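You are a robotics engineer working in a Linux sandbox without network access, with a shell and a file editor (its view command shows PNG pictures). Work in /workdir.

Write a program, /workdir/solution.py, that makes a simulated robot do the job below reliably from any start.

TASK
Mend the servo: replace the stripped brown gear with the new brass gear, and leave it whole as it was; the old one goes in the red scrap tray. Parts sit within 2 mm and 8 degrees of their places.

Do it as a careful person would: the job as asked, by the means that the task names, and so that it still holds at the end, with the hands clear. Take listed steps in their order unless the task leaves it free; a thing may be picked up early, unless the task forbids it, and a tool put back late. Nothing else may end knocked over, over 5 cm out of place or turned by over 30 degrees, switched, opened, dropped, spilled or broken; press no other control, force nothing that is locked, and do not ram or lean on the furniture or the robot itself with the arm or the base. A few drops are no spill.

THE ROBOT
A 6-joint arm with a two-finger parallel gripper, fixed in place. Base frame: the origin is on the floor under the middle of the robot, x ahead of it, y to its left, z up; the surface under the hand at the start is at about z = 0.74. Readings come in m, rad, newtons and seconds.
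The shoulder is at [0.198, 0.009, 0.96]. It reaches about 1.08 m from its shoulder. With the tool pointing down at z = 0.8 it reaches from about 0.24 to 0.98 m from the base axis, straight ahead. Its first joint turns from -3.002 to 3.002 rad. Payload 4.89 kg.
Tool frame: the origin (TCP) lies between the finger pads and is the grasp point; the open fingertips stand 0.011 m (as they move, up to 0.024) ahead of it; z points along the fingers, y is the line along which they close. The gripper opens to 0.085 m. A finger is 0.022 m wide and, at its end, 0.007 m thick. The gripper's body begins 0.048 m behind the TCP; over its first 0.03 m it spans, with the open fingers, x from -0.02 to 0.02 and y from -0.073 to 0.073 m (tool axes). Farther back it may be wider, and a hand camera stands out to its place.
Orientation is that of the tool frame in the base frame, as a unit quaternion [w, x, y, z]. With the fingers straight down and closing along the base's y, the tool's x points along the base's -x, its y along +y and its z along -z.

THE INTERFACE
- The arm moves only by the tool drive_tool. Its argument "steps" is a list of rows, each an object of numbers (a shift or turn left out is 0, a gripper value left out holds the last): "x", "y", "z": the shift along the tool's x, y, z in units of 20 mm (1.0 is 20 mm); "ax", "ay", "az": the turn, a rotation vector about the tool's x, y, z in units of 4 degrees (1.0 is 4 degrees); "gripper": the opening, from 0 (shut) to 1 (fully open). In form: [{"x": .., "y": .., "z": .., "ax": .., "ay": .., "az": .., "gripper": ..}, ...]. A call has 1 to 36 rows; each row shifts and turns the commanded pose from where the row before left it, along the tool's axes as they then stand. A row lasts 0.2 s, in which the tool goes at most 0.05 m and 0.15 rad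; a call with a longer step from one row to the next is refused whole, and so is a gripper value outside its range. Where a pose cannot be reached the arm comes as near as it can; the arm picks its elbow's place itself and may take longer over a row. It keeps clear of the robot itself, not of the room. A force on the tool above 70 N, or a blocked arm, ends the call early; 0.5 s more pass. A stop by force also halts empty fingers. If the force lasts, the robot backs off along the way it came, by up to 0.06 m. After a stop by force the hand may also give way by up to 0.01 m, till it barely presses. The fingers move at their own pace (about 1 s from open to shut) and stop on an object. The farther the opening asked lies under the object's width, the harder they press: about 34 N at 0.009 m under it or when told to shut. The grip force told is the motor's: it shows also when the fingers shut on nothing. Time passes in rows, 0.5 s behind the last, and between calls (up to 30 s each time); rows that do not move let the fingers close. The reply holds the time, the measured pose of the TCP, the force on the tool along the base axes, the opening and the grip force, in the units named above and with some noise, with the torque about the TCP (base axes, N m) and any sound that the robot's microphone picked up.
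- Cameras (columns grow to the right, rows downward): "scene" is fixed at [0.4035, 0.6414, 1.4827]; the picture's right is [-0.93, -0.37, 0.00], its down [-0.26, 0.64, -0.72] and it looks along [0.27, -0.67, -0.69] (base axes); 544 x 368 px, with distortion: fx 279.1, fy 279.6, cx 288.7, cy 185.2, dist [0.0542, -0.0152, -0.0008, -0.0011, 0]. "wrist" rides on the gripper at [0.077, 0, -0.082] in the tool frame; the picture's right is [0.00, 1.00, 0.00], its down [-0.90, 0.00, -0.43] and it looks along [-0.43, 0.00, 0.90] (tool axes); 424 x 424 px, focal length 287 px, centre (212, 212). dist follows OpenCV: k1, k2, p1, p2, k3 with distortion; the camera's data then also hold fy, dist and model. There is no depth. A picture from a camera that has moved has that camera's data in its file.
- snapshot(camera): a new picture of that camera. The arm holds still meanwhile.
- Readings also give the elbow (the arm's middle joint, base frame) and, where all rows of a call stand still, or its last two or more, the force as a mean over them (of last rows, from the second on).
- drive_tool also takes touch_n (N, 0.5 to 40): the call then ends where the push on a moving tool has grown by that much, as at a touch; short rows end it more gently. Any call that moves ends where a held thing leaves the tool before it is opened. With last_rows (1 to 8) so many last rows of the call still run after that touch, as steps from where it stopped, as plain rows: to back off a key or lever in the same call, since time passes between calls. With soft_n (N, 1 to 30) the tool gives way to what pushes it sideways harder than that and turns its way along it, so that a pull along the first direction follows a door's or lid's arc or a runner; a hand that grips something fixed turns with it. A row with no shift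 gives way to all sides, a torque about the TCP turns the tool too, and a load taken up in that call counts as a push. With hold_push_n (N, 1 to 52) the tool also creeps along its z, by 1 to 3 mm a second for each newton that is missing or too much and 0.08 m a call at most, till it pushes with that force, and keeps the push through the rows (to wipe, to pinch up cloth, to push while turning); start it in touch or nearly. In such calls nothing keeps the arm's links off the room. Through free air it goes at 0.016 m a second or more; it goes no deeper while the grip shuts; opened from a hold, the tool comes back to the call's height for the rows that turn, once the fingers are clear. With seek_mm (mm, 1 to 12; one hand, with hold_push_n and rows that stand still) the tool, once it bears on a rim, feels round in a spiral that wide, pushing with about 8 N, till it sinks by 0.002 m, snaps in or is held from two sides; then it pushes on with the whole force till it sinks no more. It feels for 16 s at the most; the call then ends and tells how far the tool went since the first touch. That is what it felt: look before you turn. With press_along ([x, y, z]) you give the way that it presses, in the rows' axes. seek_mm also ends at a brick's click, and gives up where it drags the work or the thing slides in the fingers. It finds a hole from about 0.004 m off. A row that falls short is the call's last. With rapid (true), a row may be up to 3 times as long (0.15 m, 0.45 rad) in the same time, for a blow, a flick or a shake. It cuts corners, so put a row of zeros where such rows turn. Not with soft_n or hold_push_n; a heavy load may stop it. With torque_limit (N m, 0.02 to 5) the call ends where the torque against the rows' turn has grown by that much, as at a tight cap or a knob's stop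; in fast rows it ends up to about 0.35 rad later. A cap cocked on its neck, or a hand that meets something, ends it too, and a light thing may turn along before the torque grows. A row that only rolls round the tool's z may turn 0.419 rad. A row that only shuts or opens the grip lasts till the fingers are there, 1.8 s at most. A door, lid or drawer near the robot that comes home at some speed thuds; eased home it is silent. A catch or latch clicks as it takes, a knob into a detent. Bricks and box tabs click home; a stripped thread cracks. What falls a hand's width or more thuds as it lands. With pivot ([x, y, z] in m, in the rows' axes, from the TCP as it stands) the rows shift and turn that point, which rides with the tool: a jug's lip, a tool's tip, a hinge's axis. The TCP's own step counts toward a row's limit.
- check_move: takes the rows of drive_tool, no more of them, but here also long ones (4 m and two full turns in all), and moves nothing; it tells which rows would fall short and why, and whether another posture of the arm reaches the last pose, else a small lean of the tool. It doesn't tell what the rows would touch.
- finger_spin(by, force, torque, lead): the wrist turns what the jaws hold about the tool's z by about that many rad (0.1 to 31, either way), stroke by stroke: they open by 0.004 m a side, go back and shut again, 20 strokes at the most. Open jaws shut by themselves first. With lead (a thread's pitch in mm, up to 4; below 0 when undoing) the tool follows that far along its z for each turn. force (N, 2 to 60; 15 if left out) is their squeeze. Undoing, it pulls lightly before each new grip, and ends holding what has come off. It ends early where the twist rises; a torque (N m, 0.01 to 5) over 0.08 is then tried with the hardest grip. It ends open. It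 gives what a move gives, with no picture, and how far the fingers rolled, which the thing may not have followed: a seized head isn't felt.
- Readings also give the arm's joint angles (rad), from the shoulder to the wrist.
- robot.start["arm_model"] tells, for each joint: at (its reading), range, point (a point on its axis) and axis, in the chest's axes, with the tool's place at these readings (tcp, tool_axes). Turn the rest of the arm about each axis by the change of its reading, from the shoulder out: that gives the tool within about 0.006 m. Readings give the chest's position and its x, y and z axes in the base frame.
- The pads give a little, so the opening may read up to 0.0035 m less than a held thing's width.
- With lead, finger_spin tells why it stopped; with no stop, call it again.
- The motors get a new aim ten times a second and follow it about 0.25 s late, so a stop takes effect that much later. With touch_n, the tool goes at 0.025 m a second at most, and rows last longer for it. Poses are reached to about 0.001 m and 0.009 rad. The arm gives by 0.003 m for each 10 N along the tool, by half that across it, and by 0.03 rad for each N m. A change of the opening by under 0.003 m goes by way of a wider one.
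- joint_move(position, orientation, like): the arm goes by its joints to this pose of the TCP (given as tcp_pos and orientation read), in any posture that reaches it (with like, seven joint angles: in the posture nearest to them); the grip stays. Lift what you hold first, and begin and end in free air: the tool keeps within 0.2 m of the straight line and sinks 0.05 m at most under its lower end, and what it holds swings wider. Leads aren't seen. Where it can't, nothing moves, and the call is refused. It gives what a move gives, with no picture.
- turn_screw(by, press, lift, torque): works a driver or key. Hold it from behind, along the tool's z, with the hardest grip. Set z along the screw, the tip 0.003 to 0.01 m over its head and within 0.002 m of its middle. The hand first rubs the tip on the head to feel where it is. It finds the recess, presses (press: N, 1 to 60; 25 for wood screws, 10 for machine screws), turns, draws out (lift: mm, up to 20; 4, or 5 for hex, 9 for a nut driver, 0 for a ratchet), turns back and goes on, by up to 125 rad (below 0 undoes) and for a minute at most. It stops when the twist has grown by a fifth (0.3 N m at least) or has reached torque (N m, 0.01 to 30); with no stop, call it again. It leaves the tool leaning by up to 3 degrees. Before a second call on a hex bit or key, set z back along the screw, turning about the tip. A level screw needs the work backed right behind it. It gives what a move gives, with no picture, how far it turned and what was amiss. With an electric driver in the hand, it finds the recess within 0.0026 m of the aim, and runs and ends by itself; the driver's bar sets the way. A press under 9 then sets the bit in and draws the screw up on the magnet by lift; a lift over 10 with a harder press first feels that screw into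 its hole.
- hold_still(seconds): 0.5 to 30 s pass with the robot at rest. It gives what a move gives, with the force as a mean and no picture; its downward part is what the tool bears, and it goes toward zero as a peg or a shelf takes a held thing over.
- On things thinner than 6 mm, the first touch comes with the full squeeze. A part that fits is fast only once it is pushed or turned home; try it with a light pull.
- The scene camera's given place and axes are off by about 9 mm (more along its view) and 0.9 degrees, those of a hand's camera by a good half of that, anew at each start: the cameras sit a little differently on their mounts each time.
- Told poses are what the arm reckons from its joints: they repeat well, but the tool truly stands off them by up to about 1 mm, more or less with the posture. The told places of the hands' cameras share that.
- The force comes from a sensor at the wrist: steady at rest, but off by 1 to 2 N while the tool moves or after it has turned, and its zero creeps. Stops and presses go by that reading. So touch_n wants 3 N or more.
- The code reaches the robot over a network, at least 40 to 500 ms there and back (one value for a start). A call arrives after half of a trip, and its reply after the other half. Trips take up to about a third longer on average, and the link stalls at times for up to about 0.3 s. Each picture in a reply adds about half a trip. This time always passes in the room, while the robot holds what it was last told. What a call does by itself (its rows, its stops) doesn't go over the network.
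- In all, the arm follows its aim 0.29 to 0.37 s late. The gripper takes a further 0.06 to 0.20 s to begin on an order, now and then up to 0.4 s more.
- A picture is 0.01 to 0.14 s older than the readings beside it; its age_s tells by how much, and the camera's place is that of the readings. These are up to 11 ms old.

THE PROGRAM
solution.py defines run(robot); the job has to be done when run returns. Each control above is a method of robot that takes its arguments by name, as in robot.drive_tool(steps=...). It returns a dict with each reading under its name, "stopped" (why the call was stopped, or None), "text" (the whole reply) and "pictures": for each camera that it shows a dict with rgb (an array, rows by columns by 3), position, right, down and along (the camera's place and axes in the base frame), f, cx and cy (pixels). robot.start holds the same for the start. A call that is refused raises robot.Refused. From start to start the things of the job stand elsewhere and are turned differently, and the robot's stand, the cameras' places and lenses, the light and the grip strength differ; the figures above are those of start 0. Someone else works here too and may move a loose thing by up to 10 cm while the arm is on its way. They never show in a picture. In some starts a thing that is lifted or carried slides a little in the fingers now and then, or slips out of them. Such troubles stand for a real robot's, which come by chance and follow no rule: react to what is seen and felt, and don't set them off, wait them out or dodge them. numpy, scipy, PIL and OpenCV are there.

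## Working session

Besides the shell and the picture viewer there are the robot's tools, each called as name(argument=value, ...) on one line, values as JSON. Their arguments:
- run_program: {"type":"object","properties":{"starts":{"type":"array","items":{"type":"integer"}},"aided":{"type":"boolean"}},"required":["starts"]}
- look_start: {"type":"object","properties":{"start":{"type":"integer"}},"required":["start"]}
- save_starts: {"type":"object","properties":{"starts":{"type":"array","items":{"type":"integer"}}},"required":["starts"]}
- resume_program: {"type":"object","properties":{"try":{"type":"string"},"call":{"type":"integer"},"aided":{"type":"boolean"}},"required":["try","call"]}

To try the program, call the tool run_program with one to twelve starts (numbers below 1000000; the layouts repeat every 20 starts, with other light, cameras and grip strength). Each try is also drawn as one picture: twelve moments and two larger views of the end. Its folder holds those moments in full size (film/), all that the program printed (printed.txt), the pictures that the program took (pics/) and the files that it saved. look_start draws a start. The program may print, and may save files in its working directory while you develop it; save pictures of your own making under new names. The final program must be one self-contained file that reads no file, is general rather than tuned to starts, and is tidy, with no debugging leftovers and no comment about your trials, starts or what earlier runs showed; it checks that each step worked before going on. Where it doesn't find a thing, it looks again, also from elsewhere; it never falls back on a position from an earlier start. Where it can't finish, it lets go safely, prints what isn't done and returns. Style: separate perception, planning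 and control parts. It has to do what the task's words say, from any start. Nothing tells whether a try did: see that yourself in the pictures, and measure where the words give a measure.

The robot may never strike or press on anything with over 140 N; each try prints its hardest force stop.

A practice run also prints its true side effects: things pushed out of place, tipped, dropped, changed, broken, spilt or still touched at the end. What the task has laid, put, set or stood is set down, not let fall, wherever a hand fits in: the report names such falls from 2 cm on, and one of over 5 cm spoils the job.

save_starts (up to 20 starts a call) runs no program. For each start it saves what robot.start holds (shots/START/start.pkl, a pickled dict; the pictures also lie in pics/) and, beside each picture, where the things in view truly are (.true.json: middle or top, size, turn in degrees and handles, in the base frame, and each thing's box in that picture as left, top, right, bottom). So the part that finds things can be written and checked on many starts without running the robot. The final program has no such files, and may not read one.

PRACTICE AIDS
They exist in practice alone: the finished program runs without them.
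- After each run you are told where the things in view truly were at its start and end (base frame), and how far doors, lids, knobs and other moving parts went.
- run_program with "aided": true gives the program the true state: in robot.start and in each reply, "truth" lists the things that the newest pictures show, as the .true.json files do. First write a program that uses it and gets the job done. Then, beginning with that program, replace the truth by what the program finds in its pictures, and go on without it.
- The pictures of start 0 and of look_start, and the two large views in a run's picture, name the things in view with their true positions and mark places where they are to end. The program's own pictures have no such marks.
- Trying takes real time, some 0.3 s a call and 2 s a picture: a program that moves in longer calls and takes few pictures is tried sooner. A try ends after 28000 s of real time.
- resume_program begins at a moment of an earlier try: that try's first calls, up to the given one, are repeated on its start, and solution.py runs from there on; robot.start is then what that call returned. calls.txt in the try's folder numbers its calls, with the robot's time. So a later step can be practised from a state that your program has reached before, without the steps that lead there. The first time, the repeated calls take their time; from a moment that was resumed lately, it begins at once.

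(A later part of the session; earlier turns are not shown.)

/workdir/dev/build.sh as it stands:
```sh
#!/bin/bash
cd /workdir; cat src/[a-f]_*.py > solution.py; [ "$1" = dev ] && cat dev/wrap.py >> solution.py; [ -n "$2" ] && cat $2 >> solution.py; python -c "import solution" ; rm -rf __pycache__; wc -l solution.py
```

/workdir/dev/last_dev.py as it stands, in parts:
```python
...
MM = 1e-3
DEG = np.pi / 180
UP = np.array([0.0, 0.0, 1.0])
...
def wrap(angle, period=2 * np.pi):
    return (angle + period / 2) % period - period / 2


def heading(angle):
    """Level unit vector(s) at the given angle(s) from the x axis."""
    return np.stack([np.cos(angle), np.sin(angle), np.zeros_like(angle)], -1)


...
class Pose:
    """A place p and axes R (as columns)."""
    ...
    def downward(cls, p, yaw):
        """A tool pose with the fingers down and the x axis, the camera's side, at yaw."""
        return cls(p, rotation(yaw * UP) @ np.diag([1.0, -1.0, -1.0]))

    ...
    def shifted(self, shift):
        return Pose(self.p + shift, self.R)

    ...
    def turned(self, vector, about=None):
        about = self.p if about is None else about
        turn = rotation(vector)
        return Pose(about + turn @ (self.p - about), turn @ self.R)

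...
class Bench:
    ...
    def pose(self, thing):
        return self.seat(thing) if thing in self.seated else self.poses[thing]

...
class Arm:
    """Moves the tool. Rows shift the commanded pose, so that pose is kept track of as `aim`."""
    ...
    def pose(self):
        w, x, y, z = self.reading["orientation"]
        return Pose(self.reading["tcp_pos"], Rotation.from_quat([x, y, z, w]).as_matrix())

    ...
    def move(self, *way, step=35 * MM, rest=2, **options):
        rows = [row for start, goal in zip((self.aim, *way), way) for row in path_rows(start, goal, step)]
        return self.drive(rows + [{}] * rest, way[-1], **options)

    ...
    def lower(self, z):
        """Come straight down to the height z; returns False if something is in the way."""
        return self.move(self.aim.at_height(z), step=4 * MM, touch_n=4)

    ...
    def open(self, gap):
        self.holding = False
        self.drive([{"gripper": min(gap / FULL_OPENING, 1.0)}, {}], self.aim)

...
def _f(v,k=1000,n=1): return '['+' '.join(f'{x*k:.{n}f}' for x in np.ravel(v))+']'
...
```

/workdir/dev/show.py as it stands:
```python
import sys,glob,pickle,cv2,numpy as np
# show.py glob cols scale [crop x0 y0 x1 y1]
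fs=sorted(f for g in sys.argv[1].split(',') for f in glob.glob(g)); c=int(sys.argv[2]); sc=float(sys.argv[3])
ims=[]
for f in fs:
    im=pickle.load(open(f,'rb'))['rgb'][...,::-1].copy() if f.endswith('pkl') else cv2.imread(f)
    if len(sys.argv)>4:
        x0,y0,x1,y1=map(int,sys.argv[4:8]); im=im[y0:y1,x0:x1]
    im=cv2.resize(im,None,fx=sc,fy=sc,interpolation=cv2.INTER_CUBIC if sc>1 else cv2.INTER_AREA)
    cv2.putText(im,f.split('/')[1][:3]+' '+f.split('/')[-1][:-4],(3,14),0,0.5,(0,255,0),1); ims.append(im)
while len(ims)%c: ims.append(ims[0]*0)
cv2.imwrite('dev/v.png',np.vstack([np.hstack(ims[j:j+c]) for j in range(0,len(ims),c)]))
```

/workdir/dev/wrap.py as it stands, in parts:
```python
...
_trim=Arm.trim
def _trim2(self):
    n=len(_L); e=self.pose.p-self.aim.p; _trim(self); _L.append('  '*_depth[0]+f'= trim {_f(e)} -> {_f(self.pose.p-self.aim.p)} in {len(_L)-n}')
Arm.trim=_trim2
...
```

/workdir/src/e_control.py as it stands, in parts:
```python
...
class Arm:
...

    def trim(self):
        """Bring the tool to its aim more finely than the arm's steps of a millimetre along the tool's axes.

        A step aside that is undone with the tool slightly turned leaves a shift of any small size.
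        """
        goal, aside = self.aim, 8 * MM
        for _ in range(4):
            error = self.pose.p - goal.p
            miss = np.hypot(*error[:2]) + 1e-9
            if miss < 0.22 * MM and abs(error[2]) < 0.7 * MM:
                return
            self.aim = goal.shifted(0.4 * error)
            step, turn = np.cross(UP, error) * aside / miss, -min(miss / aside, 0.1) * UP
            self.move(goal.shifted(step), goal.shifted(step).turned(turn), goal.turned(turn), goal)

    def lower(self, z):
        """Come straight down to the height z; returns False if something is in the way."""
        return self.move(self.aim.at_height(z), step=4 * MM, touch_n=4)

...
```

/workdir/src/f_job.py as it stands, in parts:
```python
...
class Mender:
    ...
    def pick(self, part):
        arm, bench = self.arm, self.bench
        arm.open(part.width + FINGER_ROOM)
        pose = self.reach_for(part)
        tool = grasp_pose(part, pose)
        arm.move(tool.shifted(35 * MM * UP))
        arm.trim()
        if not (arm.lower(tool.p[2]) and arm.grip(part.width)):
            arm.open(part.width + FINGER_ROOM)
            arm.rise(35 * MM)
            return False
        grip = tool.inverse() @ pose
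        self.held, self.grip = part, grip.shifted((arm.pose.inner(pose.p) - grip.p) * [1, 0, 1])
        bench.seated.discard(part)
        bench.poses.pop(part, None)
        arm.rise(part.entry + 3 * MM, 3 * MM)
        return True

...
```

```bash
cd /workdir && cat runs/015_start5/log.txt
```

```text
0 rms [0.27 0.59 0.44 0.57 0.57 0.61] [0.0 -0.0 -0.1 -0.2][-0.3 -0.4 -0.6 -0.7][-0.5 -0.2 -0.4 0.2][0.1 -0.5 -0.5 -0.8][0.3 -0.8 -0.2 -0.8][-0.3 -0.7 -0.4 -0.3][-0.4 -0.0 -0.5 -0.2][-0.3 -0.6 -0.7 -0.8][0.1 -0.2 -0.6 -0.4][0.2 -1.1 -0.1 -1.0][-0.2 -0.4 -0.3 -0.3][0.3 -1.0 0.2 -0.4]
1 rms [0.29 0.65 0.31 0.60 0.27 0.61] [0.0 -0.9 -0.2 -0.7][-0.1 -0.7 -0.2 -0.6][-0.3 -0.4 -0.7 -0.3][0.1 -0.2 0.0 -0.3][-0.3 -0.7 -0.3 -0.5][0.0 -0.7 -0.4 -0.5][-0.3 -0.9 -0.1 -0.9][-0.1 -0.3 0.2 -0.5][0.0 -0.9 -0.3 -0.8][-0.8 -0.2 0.1 -0.4][0.4 -0.1 0.3 -0.3][0.1 -0.9 0.1 -0.9]
2 rms [0.34 0.51 0.36 0.48 0.37 0.54] [-0.3 0.1 -0.5 -0.6][-0.4 -0.7 -0.3 -0.5][-0.1 -0.3 -0.2 -0.2][-0.5 -0.4 -0.1 -0.5][-0.2 -0.6 -0.2 -0.4][-0.6 -0.3 -0.4 -0.3][-0.3 -0.7 -0.3 -0.4][-0.4 -0.7 -0.4 -0.6][-0.4 -0.2 -0.6 -0.5][-0.2 -0.4 -0.4 -0.3][-0.2 -0.4 0.4 -0.4][0.0 -0.8 -0.2 -0.7]
3 rms [0.39 0.54 0.32 0.58 0.30 0.54] [-0.8 -0.2 -0.1 -0.9][-0.0 -0.5 -0.1 -0.6][-0.2 -0.5 -0.3 -0.8][-0.1 -0.9 -0.2 -0.8][0.2 -0.2 -0.7 -0.2][-0.1 -0.9 0.3 -0.6][-0.2 -0.7 -0.4 -0.6][-0.3 -0.6 -0.1 -0.5][-0.6 -0.4 -0.5 -0.4][-0.4 -0.3 -0.4 -0.4][0.7 -0.3 0.1 -0.6][-0.0 -0.2 -0.1 -0.2]
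```

```bash
cd /workdir && cat > dev/exp.py <<'E'
def run(robot):
    arm=Arm(robot); rng=np.random.default_rng(0); out={}
    home=Pose.downward([0.5,-0.2,0.92],110*DEG)
    for k in range(56):
        v=k%4
        goal=home.shifted(rng.uniform(-.03,.03,3)).turned(rng.uniform(-.3,.3)*UP); arm.move(goal)
        error=arm.pose.p-goal.p; miss=np.hypot(*error[:2])+1e-9; aside=(8,8,6,6)[v]*MM
        arm.aim=goal.shifted(error/(k+1))
        if k<8: continue
        step, turn = np.cross(UP, error) * aside / miss, -min(miss / aside,.119) * UP
        if v<3:
            r=(0,2,0)[v]
            arm.move(goal.shifted(step).turned(turn),rest=r); arm.move(goal,rest=r)
        else:
            arm.move(goal.shifted(-error*[1,1,0]/miss*4*MM),rest=0); arm.move(goal,rest=0,step=.4*MM)
        e1=arm.pose.p-goal.p
        arm.lower(goal.p[2]-.012); e2=arm.pose.p-arm.aim.p
        out.setdefault(v,[]).append(np.r_[(error@goal.R)[:2],(e1@goal.R)[:2],(e2@goal.R)[:2]])
    open('log.txt','w').write('\n'.join(f'{v} rms {_f(np.sqrt(np.mean(np.square(e),0)),n=2)} '+''.join(_f(x[[0,1,4,5]]) for x in e) for v,e in out.items()))
E
dev/build.sh dev dev/exp.py
```

```text
1209 solution.py
```

run_program(starts=[5], aided=true)

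```text
start 5: the program ran to its end; ended at 308 s after 200 calls; force stops 0; side effects: none; picture: runs/016_start5/film.png
truly, at the start (base frame, m): servo in its vice middle [0.578, -0.268, 0.779], turned -78.0 degrees; new brass gear middle [0.673, -0.438, 0.746], turned 174.0 degrees; black gear cover middle [0.578, -0.268, 0.808], turned -78.0 degrees; red servo wheel middle [0.575, -0.252, 0.829], turned -78.0 degrees; scrap tray top [0.712, -0.238, 0.744], turned 175.0 degrees
truly, at the end (base frame, m): servo in its vice middle [0.578, -0.268, 0.779], turned -78.0 degrees; new brass gear middle [0.673, -0.438, 0.746], turned 174.0 degrees; grey output gear middle [0.575, -0.252, 0.819], turned -78.0 degrees; black gear cover middle [0.578, -0.268, 0.808], turned -78.0 degrees; red servo wheel middle [0.575, -0.252, 0.829], turned -78.0 degrees; scrap tray top [0.712, -0.238, 0.744], turned 175.0 degrees; red scrap tray middle [0.712, -0.238, 0.755], turned 175.0 degrees; servo leaflet middle [0.914, -0.332, 0.873], turned -89.0 degrees; white servo tray middle [0.679, -0.591, 0.749], turned -92.0 degrees
```

```bash
cd /workdir && cat runs/016_start5/log.txt
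```

```text
0 rms [0.33 0.46 0.47 0.51 0.45 0.50] [0.2 -0.1 0.0 -0.0][0.1 0.5 -0.3 0.7][0.0 -0.3 -0.2 0.6][-0.3 -0.2 -0.2 0.3][0.2 0.2 -0.2 -0.2][0.5 0.3 0.2 0.0][-0.4 -0.1 -0.3 -0.8][-0.7 0.2 -0.3 0.2][-0.1 -0.4 -0.5 -0.0][-0.1 -0.1 -1.2 -0.1][-0.3 -1.3 -0.4 -1.2][-0.4 -0.4 -0.3 -0.2]
1 rms [0.47 0.57 0.43 0.47 0.48 0.51] [0.4 -0.3 -0.0 0.2][0.3 0.4 -0.2 0.7][0.1 0.5 -0.3 0.0][0.3 0.6 -0.3 0.4][-0.0 -0.4 -0.1 -0.2][-0.1 -0.6 0.1 -0.3][-0.1 -0.7 -0.5 -0.5][-0.7 0.1 -0.8 0.3][-0.5 -0.5 -0.6 -0.3][-0.4 -0.8 -0.9 -0.4][-0.9 -0.8 -0.4 -1.2][-0.6 -0.8 -0.5 -0.6]
2 rms [0.41 0.45 0.59 0.47 0.55 0.43] [0.0 0.3 0.4 0.2][-0.1 0.1 0.2 0.4][-0.2 0.0 -0.2 -0.1][-0.4 0.3 0.4 0.3][-0.1 -0.1 0.1 -0.5][0.2 -0.4 0.7 -0.5][-0.6 -0.4 -0.6 -0.1][-0.3 -0.0 -0.4 0.0][-0.5 -0.4 -0.6 -0.6][-0.2 -0.6 -0.7 -0.6][-0.9 -0.9 -1.1 -0.7][-0.4 -0.7 -0.5 -0.5]
3 rms [0.47 0.51 0.47 0.50 0.50 0.51] [0.5 -0.3 -0.5 -0.2][0.1 0.5 -0.1 0.3][0.1 0.7 0.1 0.7][0.4 0.7 -0.0 -0.1][0.3 -0.0 0.4 -0.1][0.5 -0.3 -0.4 0.1][-0.7 -0.1 -0.9 0.0][-0.5 -0.5 -0.1 -0.1][-0.1 -0.2 -0.5 -1.0][-0.5 -0.9 -0.6 -0.7][-0.5 -0.7 -0.5 -0.7][-0.8 -0.4 -0.8 -0.7]
```

```bash
cd /workdir && cat > dev/exp.py <<'E'
def run(robot):
    arm=Arm(robot); rng=np.random.default_rng(0); out={}
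    home=Pose.downward([0.5,-0.2,0.92],110*DEG)
    for k in range(100):
        v=k%4
        goal=home.shifted(rng.uniform(-.03,.03,3)).turned(rng.uniform(-.3,.3)*UP); arm.move(goal); ms=[]
        for it in range(8):
            error=arm.pose.p-goal.p; miss=np.hypot(*error[:2])+1e-9; ms.append(miss)
            if miss<.25*MM: break
            aside=4*MM
            arm.aim=goal.shifted(error*.3)
            step, turn = np.cross(UP, error) * aside / miss, -min(miss / aside,.2) * UP
            way=[goal.shifted(step), goal.shifted(step).turned(turn), goal.turned(turn), goal]
            if v==0: arm.move(*way)
            if v==1: arm.move(*[w for w in way for _ in(0,1)])
            if v==2: arm.move(goal.shifted(5*MM*(heading(2.4*it)+UP)).turned(6*DEG*UP),goal)
            if v==3: arm.move(goal.shifted(5*MM*UP).turned(2*DEG*UP),goal)
        out.setdefault(v,[]).append(ms)
    open('log.txt','w').write('\n'.join(f'{v} {[len(m)-1 for m in e]} {np.sqrt(np.mean(np.square([x for m in e for x in m[1:]])))*1000:.2f}' for v,e in out.items()))
E
dev/build.sh dev dev/exp.py
```

```text
1209 solution.py
```

run_program(starts=[5], aided=true)

```text
start 5: the program ran to its end; ended at 730 s after 381 calls; force stops 0; side effects: none; picture: runs/017_start5/film.png
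truly, at the start (base frame, m): servo in its vice middle [0.578, -0.268, 0.779], turned -78.0 degrees; new brass gear middle [0.673, -0.438, 0.746], turned 174.0 degrees; black gear cover middle [0.578, -0.268, 0.808], turned -78.0 degrees; red servo wheel middle [0.575, -0.252, 0.829], turned -78.0 degrees; scrap tray top [0.712, -0.238, 0.744], turned 175.0 degrees
truly, at the end (base frame, m): servo in its vice middle [0.578, -0.268, 0.779], turned -78.0 degrees; new brass gear middle [0.673, -0.438, 0.746], turned 174.0 degrees; grey output gear middle [0.575, -0.252, 0.819], turned -78.0 degrees; black gear cover middle [0.578, -0.268, 0.808], turned -78.0 degrees; red servo wheel middle [0.575, -0.252, 0.829], turned -78.0 degrees; scrap tray top [0.712, -0.238, 0.744], turned 175.0 degrees; red scrap tray middle [0.712, -0.238, 0.755], turned 175.0 degrees; servo leaflet middle [0.914, -0.332, 0.873], turned -89.0 degrees; white servo tray middle [0.679, -0.591, 0.749], turned -92.0 degrees
```

```bash
cd /workdir && cat runs/017_start5/log.txt
```

```text
0 [0, 3, 1, 0, 1, 7, 1, 0, 0, 1, 1, 0, 3, 3, 7, 0, 2, 6, 5, 5, 1, 7, 1, 2, 1] 0.41
1 [2, 0, 0, 5, 7, 3, 4, 3, 4, 7, 7, 0, 0, 4, 1, 0, 1, 0, 0, 4, 2, 6, 7, 1, 2] 0.44
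2 [4, 7, 0, 3, 1, 0, 2, 2, 6, 5, 3, 0, 5, 3, 0, 1, 7, 2, 1, 1, 1, 7, 5, 7, 4] 0.44
3 [1, 7, 3, 7, 4, 0, 3, 2, 6, 1, 7, 4, 0, 3, 5, 0, 0, 0, 0, 3, 1, 6, 0, 0, 1] 0.45
```

```bash
cd /workdir && python - <<'E'
s=open('src/e_control.py').read()
a=s.index('    def trim('); b=s.index('    def lower(')
s=s[:a]+'''    def trim(self, tolerance):
        """The tool stops up to a millimetre off its aim, differently each time: come in anew till it is near."""
        goal = self.aim
        for attempt in range(10):
            error = self.pose.p - goal.p
            if np.hypot(*error[:2]) < tolerance * (1 + 0.15 * attempt) and abs(error[2]) < 0.7 * MM:
                return
            self.aim = goal.shifted(0.35 * error)
            self.move(goal.shifted(5 * MM * UP).turned(2 * DEG * UP), goal)

'''+s[b:]
open('src/e_control.py','w').write(s)
s=open('src/f_job.py').read()
s=s.replace("        arm.trim()\n        if not (arm.lower","        arm.trim(0.35 * MM)\n        if not (arm.lower").replace("arm.trim()","arm.trim(0.25 * MM)")
open('src/f_job.py','w').write(s)
s=open('dev/wrap.py').read()
s=s.replace("def _trim2(self):","def _trim2(self,*a):").replace("_trim(self);","_trim(self,*a);")
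open('dev/wrap.py','w').write(s)
E
dev/build.sh dev
```

```text
1185 solution.py
```

run_program(starts=[2,3,6,7,8,9,10,11,12,13,14,15], aided=true)

```text
start 2: the program ran to its end; ended at 63 s after 36 calls; force stops 0; side effects: none; picture: runs/018_start2/film.png
truly, at the start (base frame, m): servo in its vice middle [0.679, -0.308, 0.779], turned -61.0 degrees; new brass gear middle [0.583, -0.209, 0.746], turned -81.0 degrees; black gear cover middle [0.679, -0.308, 0.808], turned -61.0 degrees; red servo wheel middle [0.671, -0.294, 0.829], turned -61.0 degrees; scrap tray top [0.609, -0.042, 0.744], turned -77.0 degrees; teal junior t-shirt middle [0.616, 0.299, 0.778], its own corners (two of the hem, then the upper outer ends) [[0.609, 0.276, 0.773], [0.642, 0.297, 0.746], [0.557, 0.323, 0.745], [0.712, 0.36, 0.745]], the middle of its top edge [0.631, 0.369, 0.746], 17% lying open; white laundry tub middle [0.61, 0.31, 0.775], turned 0.0 degrees; red scrap tray middle [0.609, -0.042, 0.755], turned -77.0 degrees
truly, at the end (base frame, m): servo in its vice middle [0.679, -0.308, 0.779], turned -61.0 degrees; new brass gear middle [0.583, -0.209, 0.746], turned -81.0 degrees; black gear cover middle [0.679, -0.308, 0.808], turned -61.0 degrees; red servo wheel middle [0.671, -0.294, 0.829], turned -61.0 degrees; scrap tray top [0.609, -0.042, 0.744], turned -77.0 degrees; servo leaflet middle [0.865, -0.26, 0.873], turned -90.0 degrees; white servo tray middle [0.612, -0.521, 0.749], turned -93.0 degrees
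Stopped: the arm was stopped on its way. Not done: find the servo, the scrap tray and the brass gear; take off the wheel; take off the cover; take off the output gear; put the brown gear in the scrap tray; fit the brass gear; fit the output gear; fit the cover; fit the wheel.
13 pics cpu 4; survey() Unfinished('the arm was stopped on its way')

start 3: the program ran to its end; ended at 528 s after 292 calls; force stops 0; side effects: none; picture: runs/018_start3/film.png
truly, at the start (base frame, m): servo in its vice middle [0.271, 0.493, 0.779], turned -44.0 degrees; new brass gear middle [0.316, 0.612, 0.746], turned -106.0 degrees; black gear cover middle [0.271, 0.493, 0.808], turned -44.0 degrees; red servo wheel middle [0.259, 0.505, 0.829], turned -44.0 degrees; white servo tray middle [0.54, 0.554, 0.749], turned 3.0 degrees; red scrap tray middle [0.122, 0.592, 0.755], turned 0.0 degrees
truly, at the end (base frame, m): servo in its vice middle [0.271, 0.493, 0.779], turned -44.0 degrees; grey output gear middle [0.259, 0.505, 0.819], turned -44.0 degrees; black gear cover middle [0.271, 0.493, 0.808], turned -45.0 degrees; red servo wheel middle [0.259, 0.505, 0.829], turned -44.0 degrees; stripped brown gear middle [0.122, 0.592, 0.75], turned 78.0 degrees; red scrap tray middle [0.122, 0.592, 0.755], turned 0.0 degrees; servo leaflet middle [0.312, 0.804, 0.873], turned 4.0 degrees; white servo tray middle [0.54, 0.554, 0.749], turned 3.0 degrees
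The servo is mended and the brown gear is in the scrap tray.
54 pics cpu 15; measure(brass gear); measure(cover); sight_seat(cover)

start 6: the program ran to its end; ended at 517 s after 296 calls; force stops 0; side effects: none; picture: runs/018_start6/film.png
truly, at the start (base frame, m): servo in its vice middle [0.323, 0.546, 0.779], turned 7.0 degrees; black gear cover middle [0.323, 0.546, 0.808], turned 7.0 degrees; red servo wheel middle [0.307, 0.544, 0.829], turned 7.0 degrees; scrap tray top [0.162, 0.589, 0.744], turned 20.0 degrees; red scrap tray middle [0.162, 0.589, 0.755], turned 20.0 degrees; teal junior t-shirt middle [-0.199, 0.566, 0.778], its own corners (two of the hem, then the upper outer ends) [[-0.176, 0.559, 0.773], [-0.197, 0.592, 0.746], [-0.223, 0.507, 0.745], [-0.26, 0.662, 0.745]], the middle of its top edge [-0.269, 0.581, 0.746], 17% lying open; white laundry tub middle [-0.21, 0.56, 0.775], turned 90.0 degrees; servo leaflet middle [0.332, 0.803, 0.873], turned 0.0 degrees
truly, at the end (base frame, m): servo in its vice middle [0.323, 0.546, 0.779], turned 7.0 degrees; grey output gear middle [0.307, 0.544, 0.819], turned 7.0 degrees; black gear cover middle [0.323, 0.546, 0.808], turned 7.0 degrees; red servo wheel middle [0.307, 0.544, 0.829], turned 7.0 degrees; stripped brown gear middle [0.161, 0.589, 0.75], turned 75.0 degrees; scrap tray top [0.162, 0.589, 0.744], turned 20.0 degrees; servo leaflet middle [0.332, 0.803, 0.873], turned 0.0 degrees; red scrap tray middle [0.162, 0.589, 0.755], turned 20.0 degrees
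The servo is mended and the brown gear is in the scrap tray.
52 pics cpu 10; sight_seat(wheel); sight_seat(wheel)

start 7: the program ran to its end; ended at 518 s after 258 calls; force stops 0; side effects: none; picture: runs/018_start7/film.png
truly, at the start (base frame, m): servo in its vice middle [0.338, 0.6, 0.779], turned -25.0 degrees; new brass gear middle [0.543, 0.601, 0.75], turned -113.0 degrees; black gear cover middle [0.338, 0.6, 0.808], turned -25.0 degrees; red servo wheel middle [0.323, 0.607, 0.829], turned -25.0 degrees; scrap tray top [0.186, 0.618, 0.744], turned 0.0 degrees; red scrap tray middle [0.186, 0.618, 0.755], turned 0.0 degrees
truly, at the end (base frame, m): servo in its vice middle [0.337, 0.6, 0.779], turned -25.0 degrees; grey output gear middle [0.323, 0.607, 0.819], turned -26.0 degrees; black gear cover middle [0.337, 0.6, 0.808], turned -26.0 degrees; red servo wheel middle [0.323, 0.607, 0.829], turned -25.0 degrees; stripped brown gear middle [0.186, 0.617, 0.75], turned 73.0 degrees; scrap tray top [0.186, 0.618, 0.744], turned 0.0 degrees; servo leaflet middle [0.424, 0.802, 0.873], turned 1.0 degrees; red scrap tray middle [0.186, 0.618, 0.755], turned 0.0 degrees; white servo tray middle [0.606, 0.572, 0.749], turned -3.0 degrees
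The servo is mended and the brown gear is in the scrap tray.
46 pics cpu 9;

start 8: the program ran to its end; ended at 476 s after 250 calls; force stops 0; side effects: none; picture: runs/018_start8/film.png
truly, at the start (base frame, m): servo in its vice middle [0.248, 0.634, 0.779], turned -8.0 degrees; new brass gear middle [0.327, 0.509, 0.746], turned -57.0 degrees; black gear cover middle [0.248, 0.634, 0.808], turned -8.0 degrees; red servo wheel middle [0.232, 0.636, 0.829], turned -8.0 degrees; scrap tray top [0.295, 0.379, 0.744], turned 90.0 degrees; teal junior t-shirt middle [-0.249, 0.566, 0.778], its own corners (two of the hem, then the upper outer ends) [[-0.226, 0.559, 0.773], [-0.247, 0.592, 0.746], [-0.273, 0.507, 0.745], [-0.31, 0.662, 0.745]], the middle of its top edge [-0.319, 0.581, 0.746], 17% lying open; white laundry tub middle [-0.26, 0.56, 0.775], turned 90.0 degrees
truly, at the end (base frame, m): servo in its vice middle [0.248, 0.634, 0.779], turned -8.0 degrees; grey output gear middle [0.232, 0.636, 0.819], turned -8.0 degrees; black gear cover middle [0.248, 0.634, 0.808], turned -8.0 degrees; red servo wheel middle [0.232, 0.636, 0.829], turned -8.0 degrees; stripped brown gear middle [0.294, 0.379, 0.75], turned 52.0 degrees; scrap tray top [0.295, 0.379, 0.744], turned 90.0 degrees; servo leaflet middle [0.248, 0.821, 0.873], turned 1.0 degrees; red scrap tray middle [0.295, 0.379, 0.755], turned 90.0 degrees
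The servo is mended and the brown gear is in the scrap tray.
49 pics cpu 14;

start 9: the program ran to its end; ended at 535 s after 299 calls; force stops 0; side effects: none; picture: runs/018_start9/film.png
truly, at the start (base frame, m): servo in its vice middle [0.677, -0.277, 0.779], turned -85.0 degrees; new brass gear middle [0.631, -0.472, 0.75], turned -48.0 degrees; black gear cover middle [0.677, -0.277, 0.808], turned -85.0 degrees; red servo wheel middle [0.676, -0.261, 0.829], turned -85.0 degrees; scrap tray top [0.7, -0.097, 0.744], turned -80.0 degrees; teal junior t-shirt middle [0.666, 0.3, 0.778], its own corners (two of the hem, then the upper outer ends) [[0.659, 0.276, 0.773], [0.691, 0.298, 0.746], [0.607, 0.323, 0.745], [0.761, 0.36, 0.745]], the middle of its top edge [0.681, 0.369, 0.746], 17% lying open; red scrap tray middle [0.7, -0.097, 0.755], turned -80.0 degrees; white laundry tub middle [0.66, 0.31, 0.775], turned 0.0 degrees
truly, at the end (base frame, m): servo in its vice middle [0.677, -0.277, 0.779], turned -85.0 degrees; black gear cover middle [0.677, -0.277, 0.808], turned -85.0 degrees; red servo wheel middle [0.557, -0.274, 0.745], turned -85.0 degrees; stripped brown gear middle [0.7, -0.096, 0.75], turned -8.0 degrees; scrap tray top [0.7, -0.097, 0.744], turned -80.0 degrees; teal junior t-shirt middle [0.666, 0.3, 0.778], its own corners (two of the hem, then the upper outer ends) [[0.659, 0.276, 0.773], [0.691, 0.298, 0.746], [0.607, 0.323, 0.745], [0.761, 0.36, 0.745]], the middle of its top edge [0.681, 0.369, 0.746], 17% lying open; white laundry tub middle [0.66, 0.31, 0.775], turned 0.0 degrees; red scrap tray middle [0.7, -0.097, 0.755], turned -80.0 degrees
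Stopped: the wheel was not found. Not done: fit the wheel.
61 pics cpu 17; stopped in row 3: the held thing left the tool; fit(output gear) Slipped(); sight_seat(output gear); sight_seat(cover); measure(wheel); fit(wheel) Unfinished('the wheel was not found')

start 10: the program ran to its end; ended at 498 s after 261 calls; force stops 0; side effects: none; picture: runs/018_start10/film.png
truly, at the start (base frame, m): servo in its vice middle [0.372, 0.566, 0.779], turned -41.0 degrees; new brass gear middle [0.533, 0.416, 0.746], turned -163.0 degrees; black gear cover middle [0.372, 0.566, 0.808], turned -41.0 degrees; red servo wheel middle [0.36, 0.576, 0.829], turned -41.0 degrees; scrap tray top [0.152, 0.566, 0.744], turned 16.0 degrees; red scrap tray middle [0.152, 0.566, 0.755], turned 16.0 degrees; servo leaflet middle [0.315, 0.819, 0.873], turned 1.0 degrees; white servo tray middle [0.638, 0.57, 0.749], turned 0.0 degrees
truly, at the end (base frame, m): servo in its vice middle [0.372, 0.566, 0.779], turned -41.0 degrees; grey output gear middle [0.359, 0.576, 0.819], turned -52.0 degrees; black gear cover middle [0.372, 0.566, 0.808], turned -41.0 degrees; red servo wheel middle [0.36, 0.576, 0.829], turned -41.0 degrees; scrap tray top [0.152, 0.566, 0.744], turned 16.0 degrees; servo leaflet middle [0.315, 0.819, 0.873], turned 1.0 degrees; red scrap tray middle [0.152, 0.566, 0.755], turned 16.0 degrees; white servo tray middle [0.638, 0.57, 0.749], turned 0.0 degrees
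The servo is mended and the brown gear is in the scrap tray.
47 pics cpu 10; insert(cover)

start 11: the program ran to its end; ended at 447 s after 253 calls; force stops 0; side effects: none; picture: runs/018_start11/film.png
truly, at the start (base frame, m): servo in its vice middle [0.534, -0.283, 0.779], turned -48.0 degrees; new brass gear middle [0.665, -0.228, 0.746], turned 177.0 degrees; black gear cover middle [0.534, -0.283, 0.808], turned -48.0 degrees; red servo wheel middle [0.523, -0.271, 0.829], turned -48.0 degrees; scrap tray top [0.603, -0.067, 0.744], turned -84.0 degrees; red scrap tray middle [0.603, -0.067, 0.755], turned -84.0 degrees; white servo tray middle [0.615, -0.515, 0.749], turned -90.0 degrees
truly, at the end (base frame, m): servo in its vice middle [0.533, -0.283, 0.779], turned -48.0 degrees; grey output gear middle [0.523, -0.271, 0.819], turned -47.0 degrees; black gear cover middle [0.533, -0.283, 0.808], turned -48.0 degrees; red servo wheel middle [0.523, -0.271, 0.829], turned -48.0 degrees; stripped brown gear middle [0.604, -0.066, 0.75], turned -7.0 degrees; scrap tray top [0.603, -0.067, 0.744], turned -84.0 degrees; red scrap tray middle [0.603, -0.067, 0.755], turned -84.0 degrees; servo leaflet middle [0.85, -0.268, 0.873], turned -93.0 degrees; white servo tray middle [0.615, -0.515, 0.749], turned -90.0 degrees
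The servo is mended and the brown gear is in the scrap tray.
46 pics cpu 8;

start 12: the program ran to its end; ended at 439 s after 251 calls; force stops 0; side effects: none; picture: runs/018_start12/film.png
truly, at the start (base frame, m): servo in its vice middle [0.661, -0.272, 0.779], turned -108.0 degrees; new brass gear middle [0.663, -0.154, 0.746], turned -43.0 degrees; black gear cover middle [0.661, -0.272, 0.808], turned -108.0 degrees; red servo wheel middle [0.666, -0.257, 0.829], turned -108.0 degrees; scrap tray top [0.776, -0.096, 0.744], turned -103.0 degrees
truly, at the end (base frame, m): servo in its vice middle [0.661, -0.272, 0.779], turned -108.0 degrees; grey output gear middle [0.666, -0.257, 0.819], turned -108.0 degrees; black gear cover middle [0.661, -0.272, 0.808], turned -108.0 degrees; red servo wheel middle [0.666, -0.257, 0.829], turned -108.0 degrees; stripped brown gear middle [0.775, -0.096, 0.75], turned -7.0 degrees; scrap tray top [0.776, -0.096, 0.744], turned -103.0 degrees; red scrap tray middle [0.776, -0.096, 0.755], turned -103.0 degrees; servo leaflet middle [0.962, -0.299, 0.873], turned -88.0 degrees; white servo tray middle [0.709, -0.49, 0.749], turned -103.0 degrees
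The servo is mended and the brown gear is in the scrap tray.
46 pics cpu 8; measure(brass gear)

start 13: the program ran to its end; ended at 553 s after 276 calls; force stops 0; side effects: none; picture: runs/018_start13/film.png
truly, at the start (base frame, m): servo in its vice middle [0.634, -0.299, 0.779], turned -115.0 degrees; new brass gear middle [0.553, -0.588, 0.75], turned -26.0 degrees; black gear cover middle [0.634, -0.299, 0.808], turned -115.0 degrees; red servo wheel middle [0.64, -0.285, 0.829], turned -115.0 degrees; scrap tray top [0.625, -0.132, 0.744], turned -113.0 degrees; teal junior t-shirt middle [0.616, 0.249, 0.778], its own corners (two of the hem, then the upper outer ends) [[0.609, 0.226, 0.773], [0.642, 0.247, 0.746], [0.557, 0.273, 0.745], [0.712, 0.31, 0.745]], the middle of its top edge [0.631, 0.319, 0.746], 17% lying open; white laundry tub middle [0.61, 0.26, 0.775], turned 0.0 degrees; red scrap tray middle [0.625, -0.132, 0.755], turned -113.0 degrees
truly, at the end (base frame, m): servo in its vice middle [0.634, -0.299, 0.779], turned -115.0 degrees; grey output gear middle [0.64, -0.285, 0.819], turned -115.0 degrees; black gear cover middle [0.634, -0.299, 0.808], turned -115.0 degrees; red servo wheel middle [0.64, -0.285, 0.829], turned -115.0 degrees; stripped brown gear middle [0.626, -0.132, 0.75], turned -1.0 degrees; scrap tray top [0.625, -0.132, 0.744], turned -113.0 degrees; servo leaflet middle [0.856, -0.245, 0.873], turned -89.0 degrees; red scrap tray middle [0.625, -0.132, 0.755], turned -113.0 degrees
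The servo is mended and the brown gear is in the scrap tray.
49 pics cpu 9; measure(brass gear); sight_seat(cover)

start 14: the program ran to its end; ended at 496 s after 257 calls; force stops 0; side effects: none; picture: runs/018_start14/film.png
truly, at the start (base frame, m): servo in its vice middle [0.605, -0.206, 0.779], turned -75.0 degrees; new brass gear middle [0.579, -0.373, 0.746], turned 14.0 degrees; black gear cover middle [0.605, -0.206, 0.808], turned -75.0 degrees; red servo wheel middle [0.601, -0.19, 0.829], turned -75.0 degrees; scrap tray top [0.681, -0.043, 0.744], turned -82.0 degrees
truly, at the end (base frame, m): servo in its vice middle [0.604, -0.205, 0.779], turned -75.0 degrees; grey output gear middle [0.601, -0.19, 0.819], turned -75.0 degrees; black gear cover middle [0.604, -0.205, 0.808], turned -76.0 degrees; red servo wheel middle [0.6, -0.19, 0.829], turned -76.0 degrees; stripped brown gear middle [0.683, -0.042, 0.75], turned -3.0 degrees; scrap tray top [0.681, -0.043, 0.744], turned -82.0 degrees; red scrap tray middle [0.681, -0.043, 0.755], turned -82.0 degrees; servo leaflet middle [0.903, -0.254, 0.873], turned -86.0 degrees
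The servo is mended and the brown gear is in the scrap tray.
46 pics cpu 8;

start 15: the program ran to its end; ended at 31 s after 12 calls; force stops 0; side effects: none; picture: runs/018_start15/film.png
truly, at the start (base frame, m): servo in its vice middle [0.526, -0.296, 0.779], turned -84.0 degrees; new brass gear middle [0.635, -0.374, 0.746], turned 135.0 degrees; black gear cover middle [0.526, -0.296, 0.808], turned -84.0 degrees; red servo wheel middle [0.525, -0.28, 0.829], turned -84.0 degrees; scrap tray top [0.659, -0.269, 0.744], turned -13.0 degrees; white servo tray middle [0.607, -0.533, 0.749], turned -89.0 degrees; red scrap tray middle [0.659, -0.269, 0.755], turned -13.0 degrees
truly, at the end (base frame, m): servo in its vice middle [0.526, -0.296, 0.779], turned -84.0 degrees; new brass gear middle [0.635, -0.374, 0.746], turned 135.0 degrees; black gear cover middle [0.526, -0.296, 0.808], turned -84.0 degrees; red servo wheel middle [0.525, -0.28, 0.829], turned -84.0 degrees; scrap tray top [0.659, -0.269, 0.744], turned -13.0 degrees
Stopped: the arm was stopped on its way. Not done: find the servo, the scrap tray and the brass gear; take off the wheel; take off the cover; take off the output gear; put the brown gear in the scrap tray; fit the brass gear; fit the output gear; fit the cover; fit the wheel.
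5 pics cpu 4; survey() Unfinished('the arm was stopped on its way')
```

```bash
cd /workdir && tail -n 22 runs/018_start2/log.txt | cut -c1-220; tail -n 14 runs/018_start15/log.txt | cut -c1-220; grep -n -A22 "held thing left" runs/018_start9/log.txt | cut -c1-220; grep -B6 "held thing left" runs/018_start9/log.txt | cut -c1-220;  sed -n '/> fit(wheel/,$p' runs/018_start9/log.txt | grep "recog\|sightings" | head -12| cut -c1-200
```

```text
  > find_loose(scrap tray)
    > find(scrap tray, ([0.679 -0.308 0.740], [0.596 -0.490 0.740], [0.761 -0.125 0.740], [0.542 -0.246 0.740], [0.728 -0.440 0.740], [0.811 -0.258 0.740]))
      48.7 n9 [670.4 -293.3 1079.2]@156.1/0.2 F[-0.3 0.6 0.4] g0.0  
      50.4 n5 [678.8 -307.8 1079.0]@155.6/0.2 F[-0.1 0.3 0.6] g0.0  
      pic 10
        = recognise(view10, SCRAP_TRAY, [613.37 -66.27 739.60]@0.0/0.0, 0.0595, 3.1416) -> ([601.19 -52.06 739.60]@13.1/0.0, 0.9865)
        = recognise(view10, SCRAP_TRAY, [808.45 -355.40 739.60]@0.0/0.0, 0.0595, 3.1416) -> ([839.13 -364.69 739.60]@-1.0/0.0, 0.6579)
        = recognise(view10, SCRAP_TRAY, [836.30 -135.68 739.60]@0.0/0.0, 0.0595, 3.1416) -> ([854.42 -192.89 739.60]@-26.9/0.0, 0.1870)
      = sightings(view10, scrap tray, 0.7396) -> ([601.19 -52.06 739.60]@13.1/0.0, [839.13 -364.69 739.60]@-1.0/0.0)
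      55.0 n10 [595.7 -121.8 1079.8]@175.0/0.0 F[-0.6 0.5 0.3] g0.0  
      pic 11
      = recognise(view11, SCRAP_TRAY, [601.19 -52.06 739.60]@13.1/0.0, 0.0298) -> ([600.76 -53.20 739.60]@13.1/0.0, 0.4995)
      57.9 n9 [607.3 17.7 1079.4]@175.0/0.0 F[-0.2 0.7 0.2] g0.0  
      pic 12
      = recognise(view12, SCRAP_TRAY, [601.19 -52.06 739.60]@13.1/0.0, 0.0298) -> ([595.85 -33.41 739.60]@13.4/0.0, 0.5193)
      61.9 n19 [800.2 -408.5 1077.4]@157.3/0.3 F[-0.3 0.3 0.0] g0.0  
      ! find(scrap tray, ([0.679 -0.308 0.740], [0.596 -0.490 0.740], [0.761 -0.125 0.740], [0.542 -0.246 0.740], [0.728 -0.440 0.740], [0.811 -0.258 0.740])) Unfinished('the arm was stopped on its way')
    ! find_loose(scrap tray) Unfinished('the arm was stopped on its way')
  ! survey() Unfinished('the arm was stopped on its way')
> leave()
  62.8 n1 [800.4 -408.4 1079.9]@157.3/0.4 F[-0.3 0.6 0.1] g0.0  
= leave() -> None
      22.4 n22 [583.1 -138.8 1079.9]@166.6/0.1 F[-0.2 0.5 0.1] g85.3  
      pic 4
        = recognise(view4, CLOSED_SERVO, [507.15 -264.41 740.00]@0.0/0.0, 0.0563, 3.1416) -> ([516.85 -306.88 740.00]@-83.8/0.0, 0.5859)
        = recognise(view4, CLOSED_SERVO, [808.76 -379.69 740.00]@0.0/0.0, 0.0563, 3.1416) -> ([790.65 -398.83 740.00]@68.7/0.0, 0.5013)
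        = recognise(view4, CLOSED_SERVO, [1133.49 -125.33 740.00]@0.0/0.0, 0.0563, 3.1416) -> ([1141.02 -102.07 740.00]@49.8/0.0, 0.5590)
        = recognise(view4, CLOSED_SERVO, [780.35 -170.45 740.00]@0.0/0.0, 0.0563, 3.1416) -> ([762.32 -226.14 740.00]@42.3/0.0, 0.2062)
      = sightings(view4, servo, 0.7400) -> ()
      29.4 n29 [-28.4 -515.3 1080.3]@90.4/0.0 F[-1.9 3.3 1.1] g85.3  
      ! find(servo, ([0.523 -0.331 0.740], [0.669 -0.261 0.740], [0.436 -0.412 -0.000], [0.171 -0.575 -0.000], [0.584 -0.139 -0.000], [-0.139 -0.584 -0.000])) Unfinished('the arm was stopped on its way')
    ! find_servo() Unfinished('the arm was stopped on its way')
  ! survey() Unfinished('the arm was stopped on its way')
> leave()
  30.5 n1 [-28.3 -515.4 1079.1]@90.4/0.1 F[-2.3 3.1 1.2] g85.3  
= leave() -> None
339:    292.2 n5 [586.6 -343.7 814.4]@94.5/0.2 F[-0.4 -0.5 1.3] g0.0 stopped in row 3: the held thing left the tool  |output [587 -344 752]@-85.0/0 |bearing [587 -344 748]@-85.0/0
340-    ! sight_seat(output gear) Slipped()
341-  ! fit(output gear) Slipped()
342-293.5 n3 [586.1 -343.5 848.7]@94.5/0.2 F[-0.7 -0.3 0.4] g0.0  
343-> fit(output gear)
344-  > pick(output gear)
345-    295.2 n2 [586.1 -343.5 848.8]@94.5/0.2 F[-0.9 -0.2 0.0] g22.1  
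346-    > reach_for(output gear)
347-      > measure(output gear, [586.57 -343.33 811.19]@94.5/0.0)
348-        296.4 n2 [586.1 -343.2 884.3]@94.5/0.3 F[-0.9 0.0 -0.5] g22.1  
349-        299.7 n13 [586.0 -343.4 884.4]@154.1/0.2 F[-3.4 1.1 -1.1] g22.1  
350-        pic 33
351-        = recognise(view33, OUTPUT_GEAR, [586.57 -343.33 739.70]@-85.5/0.0, 0.0250, 0.4189) -> ([585.94 -343.83 739.70]@-85.5/0.0, 0.7618)
352-        303.6 n15 [586.1 -343.6 810.3]@94.5/0.3 F[-0.1 -0.6 0.4] g22.1  
353-        pic 34
354-        = recognise(view34, OUTPUT_GEAR, [585.94 -343.83 739.70]@-85.5/0.0, 0.0060) -> ([586.21 -343.34 739.70]@-85.5/0.0, 0.9471)
355-        = refine (view33, view34) OUTPUT_GEAR [586.25 -344.00 738.57]@-85.5/0.0 -> ([586.25 -344.01 738.55]@-85.5/0.0, 0.7687)
356-      = measure(output gear, [586.57 -343.33 811.19]@94.5/0.0) -> [586.25 -344.01 738.55]@-85.5/0.0
357-    = reach_for(output gear) -> [586.25 -344.01 738.55]@-85.5/0.0
358-    305.2 n3 [586.5 -344.7 809.6]@94.5/0.3 F[-1.0 -0.2 0.8] g22.1  
359-    306.8 n4 [586.1 -343.8 809.5]@94.3/0.3 F[-0.5 -0.8 -0.1] g22.1  
360-    = trim [0.2 -0.7 -0.4] -> [-0.2 0.2 -0.5] in 1
361-      309.7 n11t [586.3 -344.2 774.4]@94.3/0.3 F[0.2 0.6 0.7] g22.1  
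    = lower(0.7755) -> True
      289.3 n3 [586.7 -344.0 775.9]@94.5/0.2 F[-0.4 -1.1 0.4] g9.6  
    = grip(0.0096) -> True
    291.0 n5 [586.8 -344.0 789.6]@94.5/0.2 F[-0.9 -0.3 0.3] g9.6   |output [587 -344 761]@-85.0/0 |bearing [587 -344 758]@-85.0/0
  = pick(output gear) -> True
  > sight_seat(output gear)
    292.2 n5 [586.6 -343.7 814.4]@94.5/0.2 F[-0.4 -0.5 1.3] g0.0 stopped in row 3: the held thing left the tool  |output [587 -344 752]@-85.0/0 |bearing [587 -344 748]@-85.0/0
        = recognise(view49, WHEEL, [557.32 -273.47 739.70]@-85.4/0.0, 0.0250, 0.4189) -> ([556.44 -273.61 739.70]@-84.9/0.0, 0.6512)
        = recognise(view50, WHEEL, [556.44 -273.61 739.70]@-84.9/0.0, 0.0060) -> ([556.81 -273.15 739.70]@-85.0/0.0, 0.9705)
            = recognise(view51, WHEEL, [677.44 -148.80 739.70]@0.0/0.0, 0.0120, 3.1416) -> ([661.86 -151.78 739.70]@-10.3/0.0, 0.2608)
            = recognise(view51, WHEEL, [740.27 -138.02 739.70]@0.0/0.0, 0.0120, 3.1416) -> ([756.35 -133.57 739.70]@-4.6/0.0, 0.3511)
            = recognise(view51, WHEEL, [922.02 -63.37 739.70]@0.0/0.0, 0.0120, 3.1416) -> ([916.45 -64.50 739.70]@-5.1/0.0, 0.3986)
            = recognise(view51, WHEEL, [668.38 -97.57 739.70]@0.0/0.0, 0.0120, 3.1416) -> ([673.24 -97.12 739.70]@0.1/0.0, 0.1856)
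          = sightings(view51, wheel, 0.7397) -> ()
            = recognise(view52, WHEEL, [557.04 -268.90 739.70]@0.0/0.0, 0.0120, 3.1416) -> ([556.71 -273.46 739.70]@4.9/0.0, 0.6241)
            = recognise(view52, WHEEL, [744.15 -849.57 739.70]@0.0/0.0, 0.0120, 3.1416) -> ([743.67 -850.34 739.70]@-15.4/0.0, 0.2788)
          = sightings(view52, wheel, 0.7397) -> ()
            = recognise(view53, WHEEL, [555.16 -273.93 739.70]@0.0/0.0, 0.0120, 3.1416) -> ([556.14 -272.42 739.70]@4.7/0.0, 0.6026)
            = recognise(view53, WHEEL, [860.35 -309.26 739.70]@0.0/0.0, 0.0120, 3.1416) -> ([857.02 -308.90 739.70]@-4.5/0.0, 0.3853)
```

```bash
cd /workdir && head -24 runs/018_start15/log.txt | grep "recog" | cut -c1-170; tail -4 runs/018_start15/calls.txt | cut -c1-300; ls runs/018_start15/pics | head -8;  python dev/show.py "runs/018_start15/pics/*wrist.png,runs/018_start9/pics/05[01]*wrist.png" 4 1
```

```text
        = recognise(view0, CLOSED_SERVO, [492.52 -256.83 740.00]@0.0/0.0, 0.0563, 3.1416) -> ([516.90 -298.09 740.00]@-84.0/0.0, 0.5323)
        = recognise(view0, CLOSED_SERVO, [835.02 -319.32 740.00]@0.0/0.0, 0.0563, 3.1416) -> ([801.85 -358.36 740.00]@88.5/0.0, 0.4067)
        = recognise(view0, CLOSED_SERVO, [777.60 -156.48 740.00]@0.0/0.0, 0.0563, 3.1416) -> ([829.11 -156.76 740.00]@-21.3/0.0, 0.3768)
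        = recognise(view1, CLOSED_SERVO, [506.98 -246.18 740.00]@0.0/0.0, 0.0563, 3.1416) -> ([515.70 -302.27 740.00]@-84.0/0.0, 0.5317)
        = recognise(view1, CLOSED_SERVO, [1058.97 -45.53 740.00]@0.0/0.0, 0.0563, 3.1416) -> ([1073.31 -17.65 740.00]@55.5/0.0, 0.5724)
        = recognise(view1, CLOSED_SERVO, [793.61 -347.55 740.00]@0.0/0.0, 0.0563, 3.1416) -> ([815.88 -366.47 740.00]@-0.9/0.0, 0.4432)
        = recognise(view1, CLOSED_SERVO, [770.81 -162.53 740.00]@0.0/0.0, 0.0563, 3.1416) -> ([825.31 -155.70 740.00]@-17.0/0.0, 0.3643)
        = recognise(view2, CLOSED_SERVO, [488.77 -261.16 740.00]@0.0/0.0, 0.0563, 3.1416) -> ([518.12 -296.77 740.00]@-83.5/0.0, 0.6046)
        = recognise(view2, CLOSED_SERVO, [849.35 -296.29 740.00]@0.0/0.0, 0.0563, 3.1416) -> ([801.39 -275.76 740.00]@3.7/0.0, 0.6486)
9 22.4 s drive_tool
10 22.7 s snapshot
11 29.4 s drive_tool
12 30.5 s drive_tool
000_scene.json
000_scene.png
000_wrist.json
000_wrist.png
002_wrist.json
002_wrist.png
005_wrist.json
005_wrist.png
```

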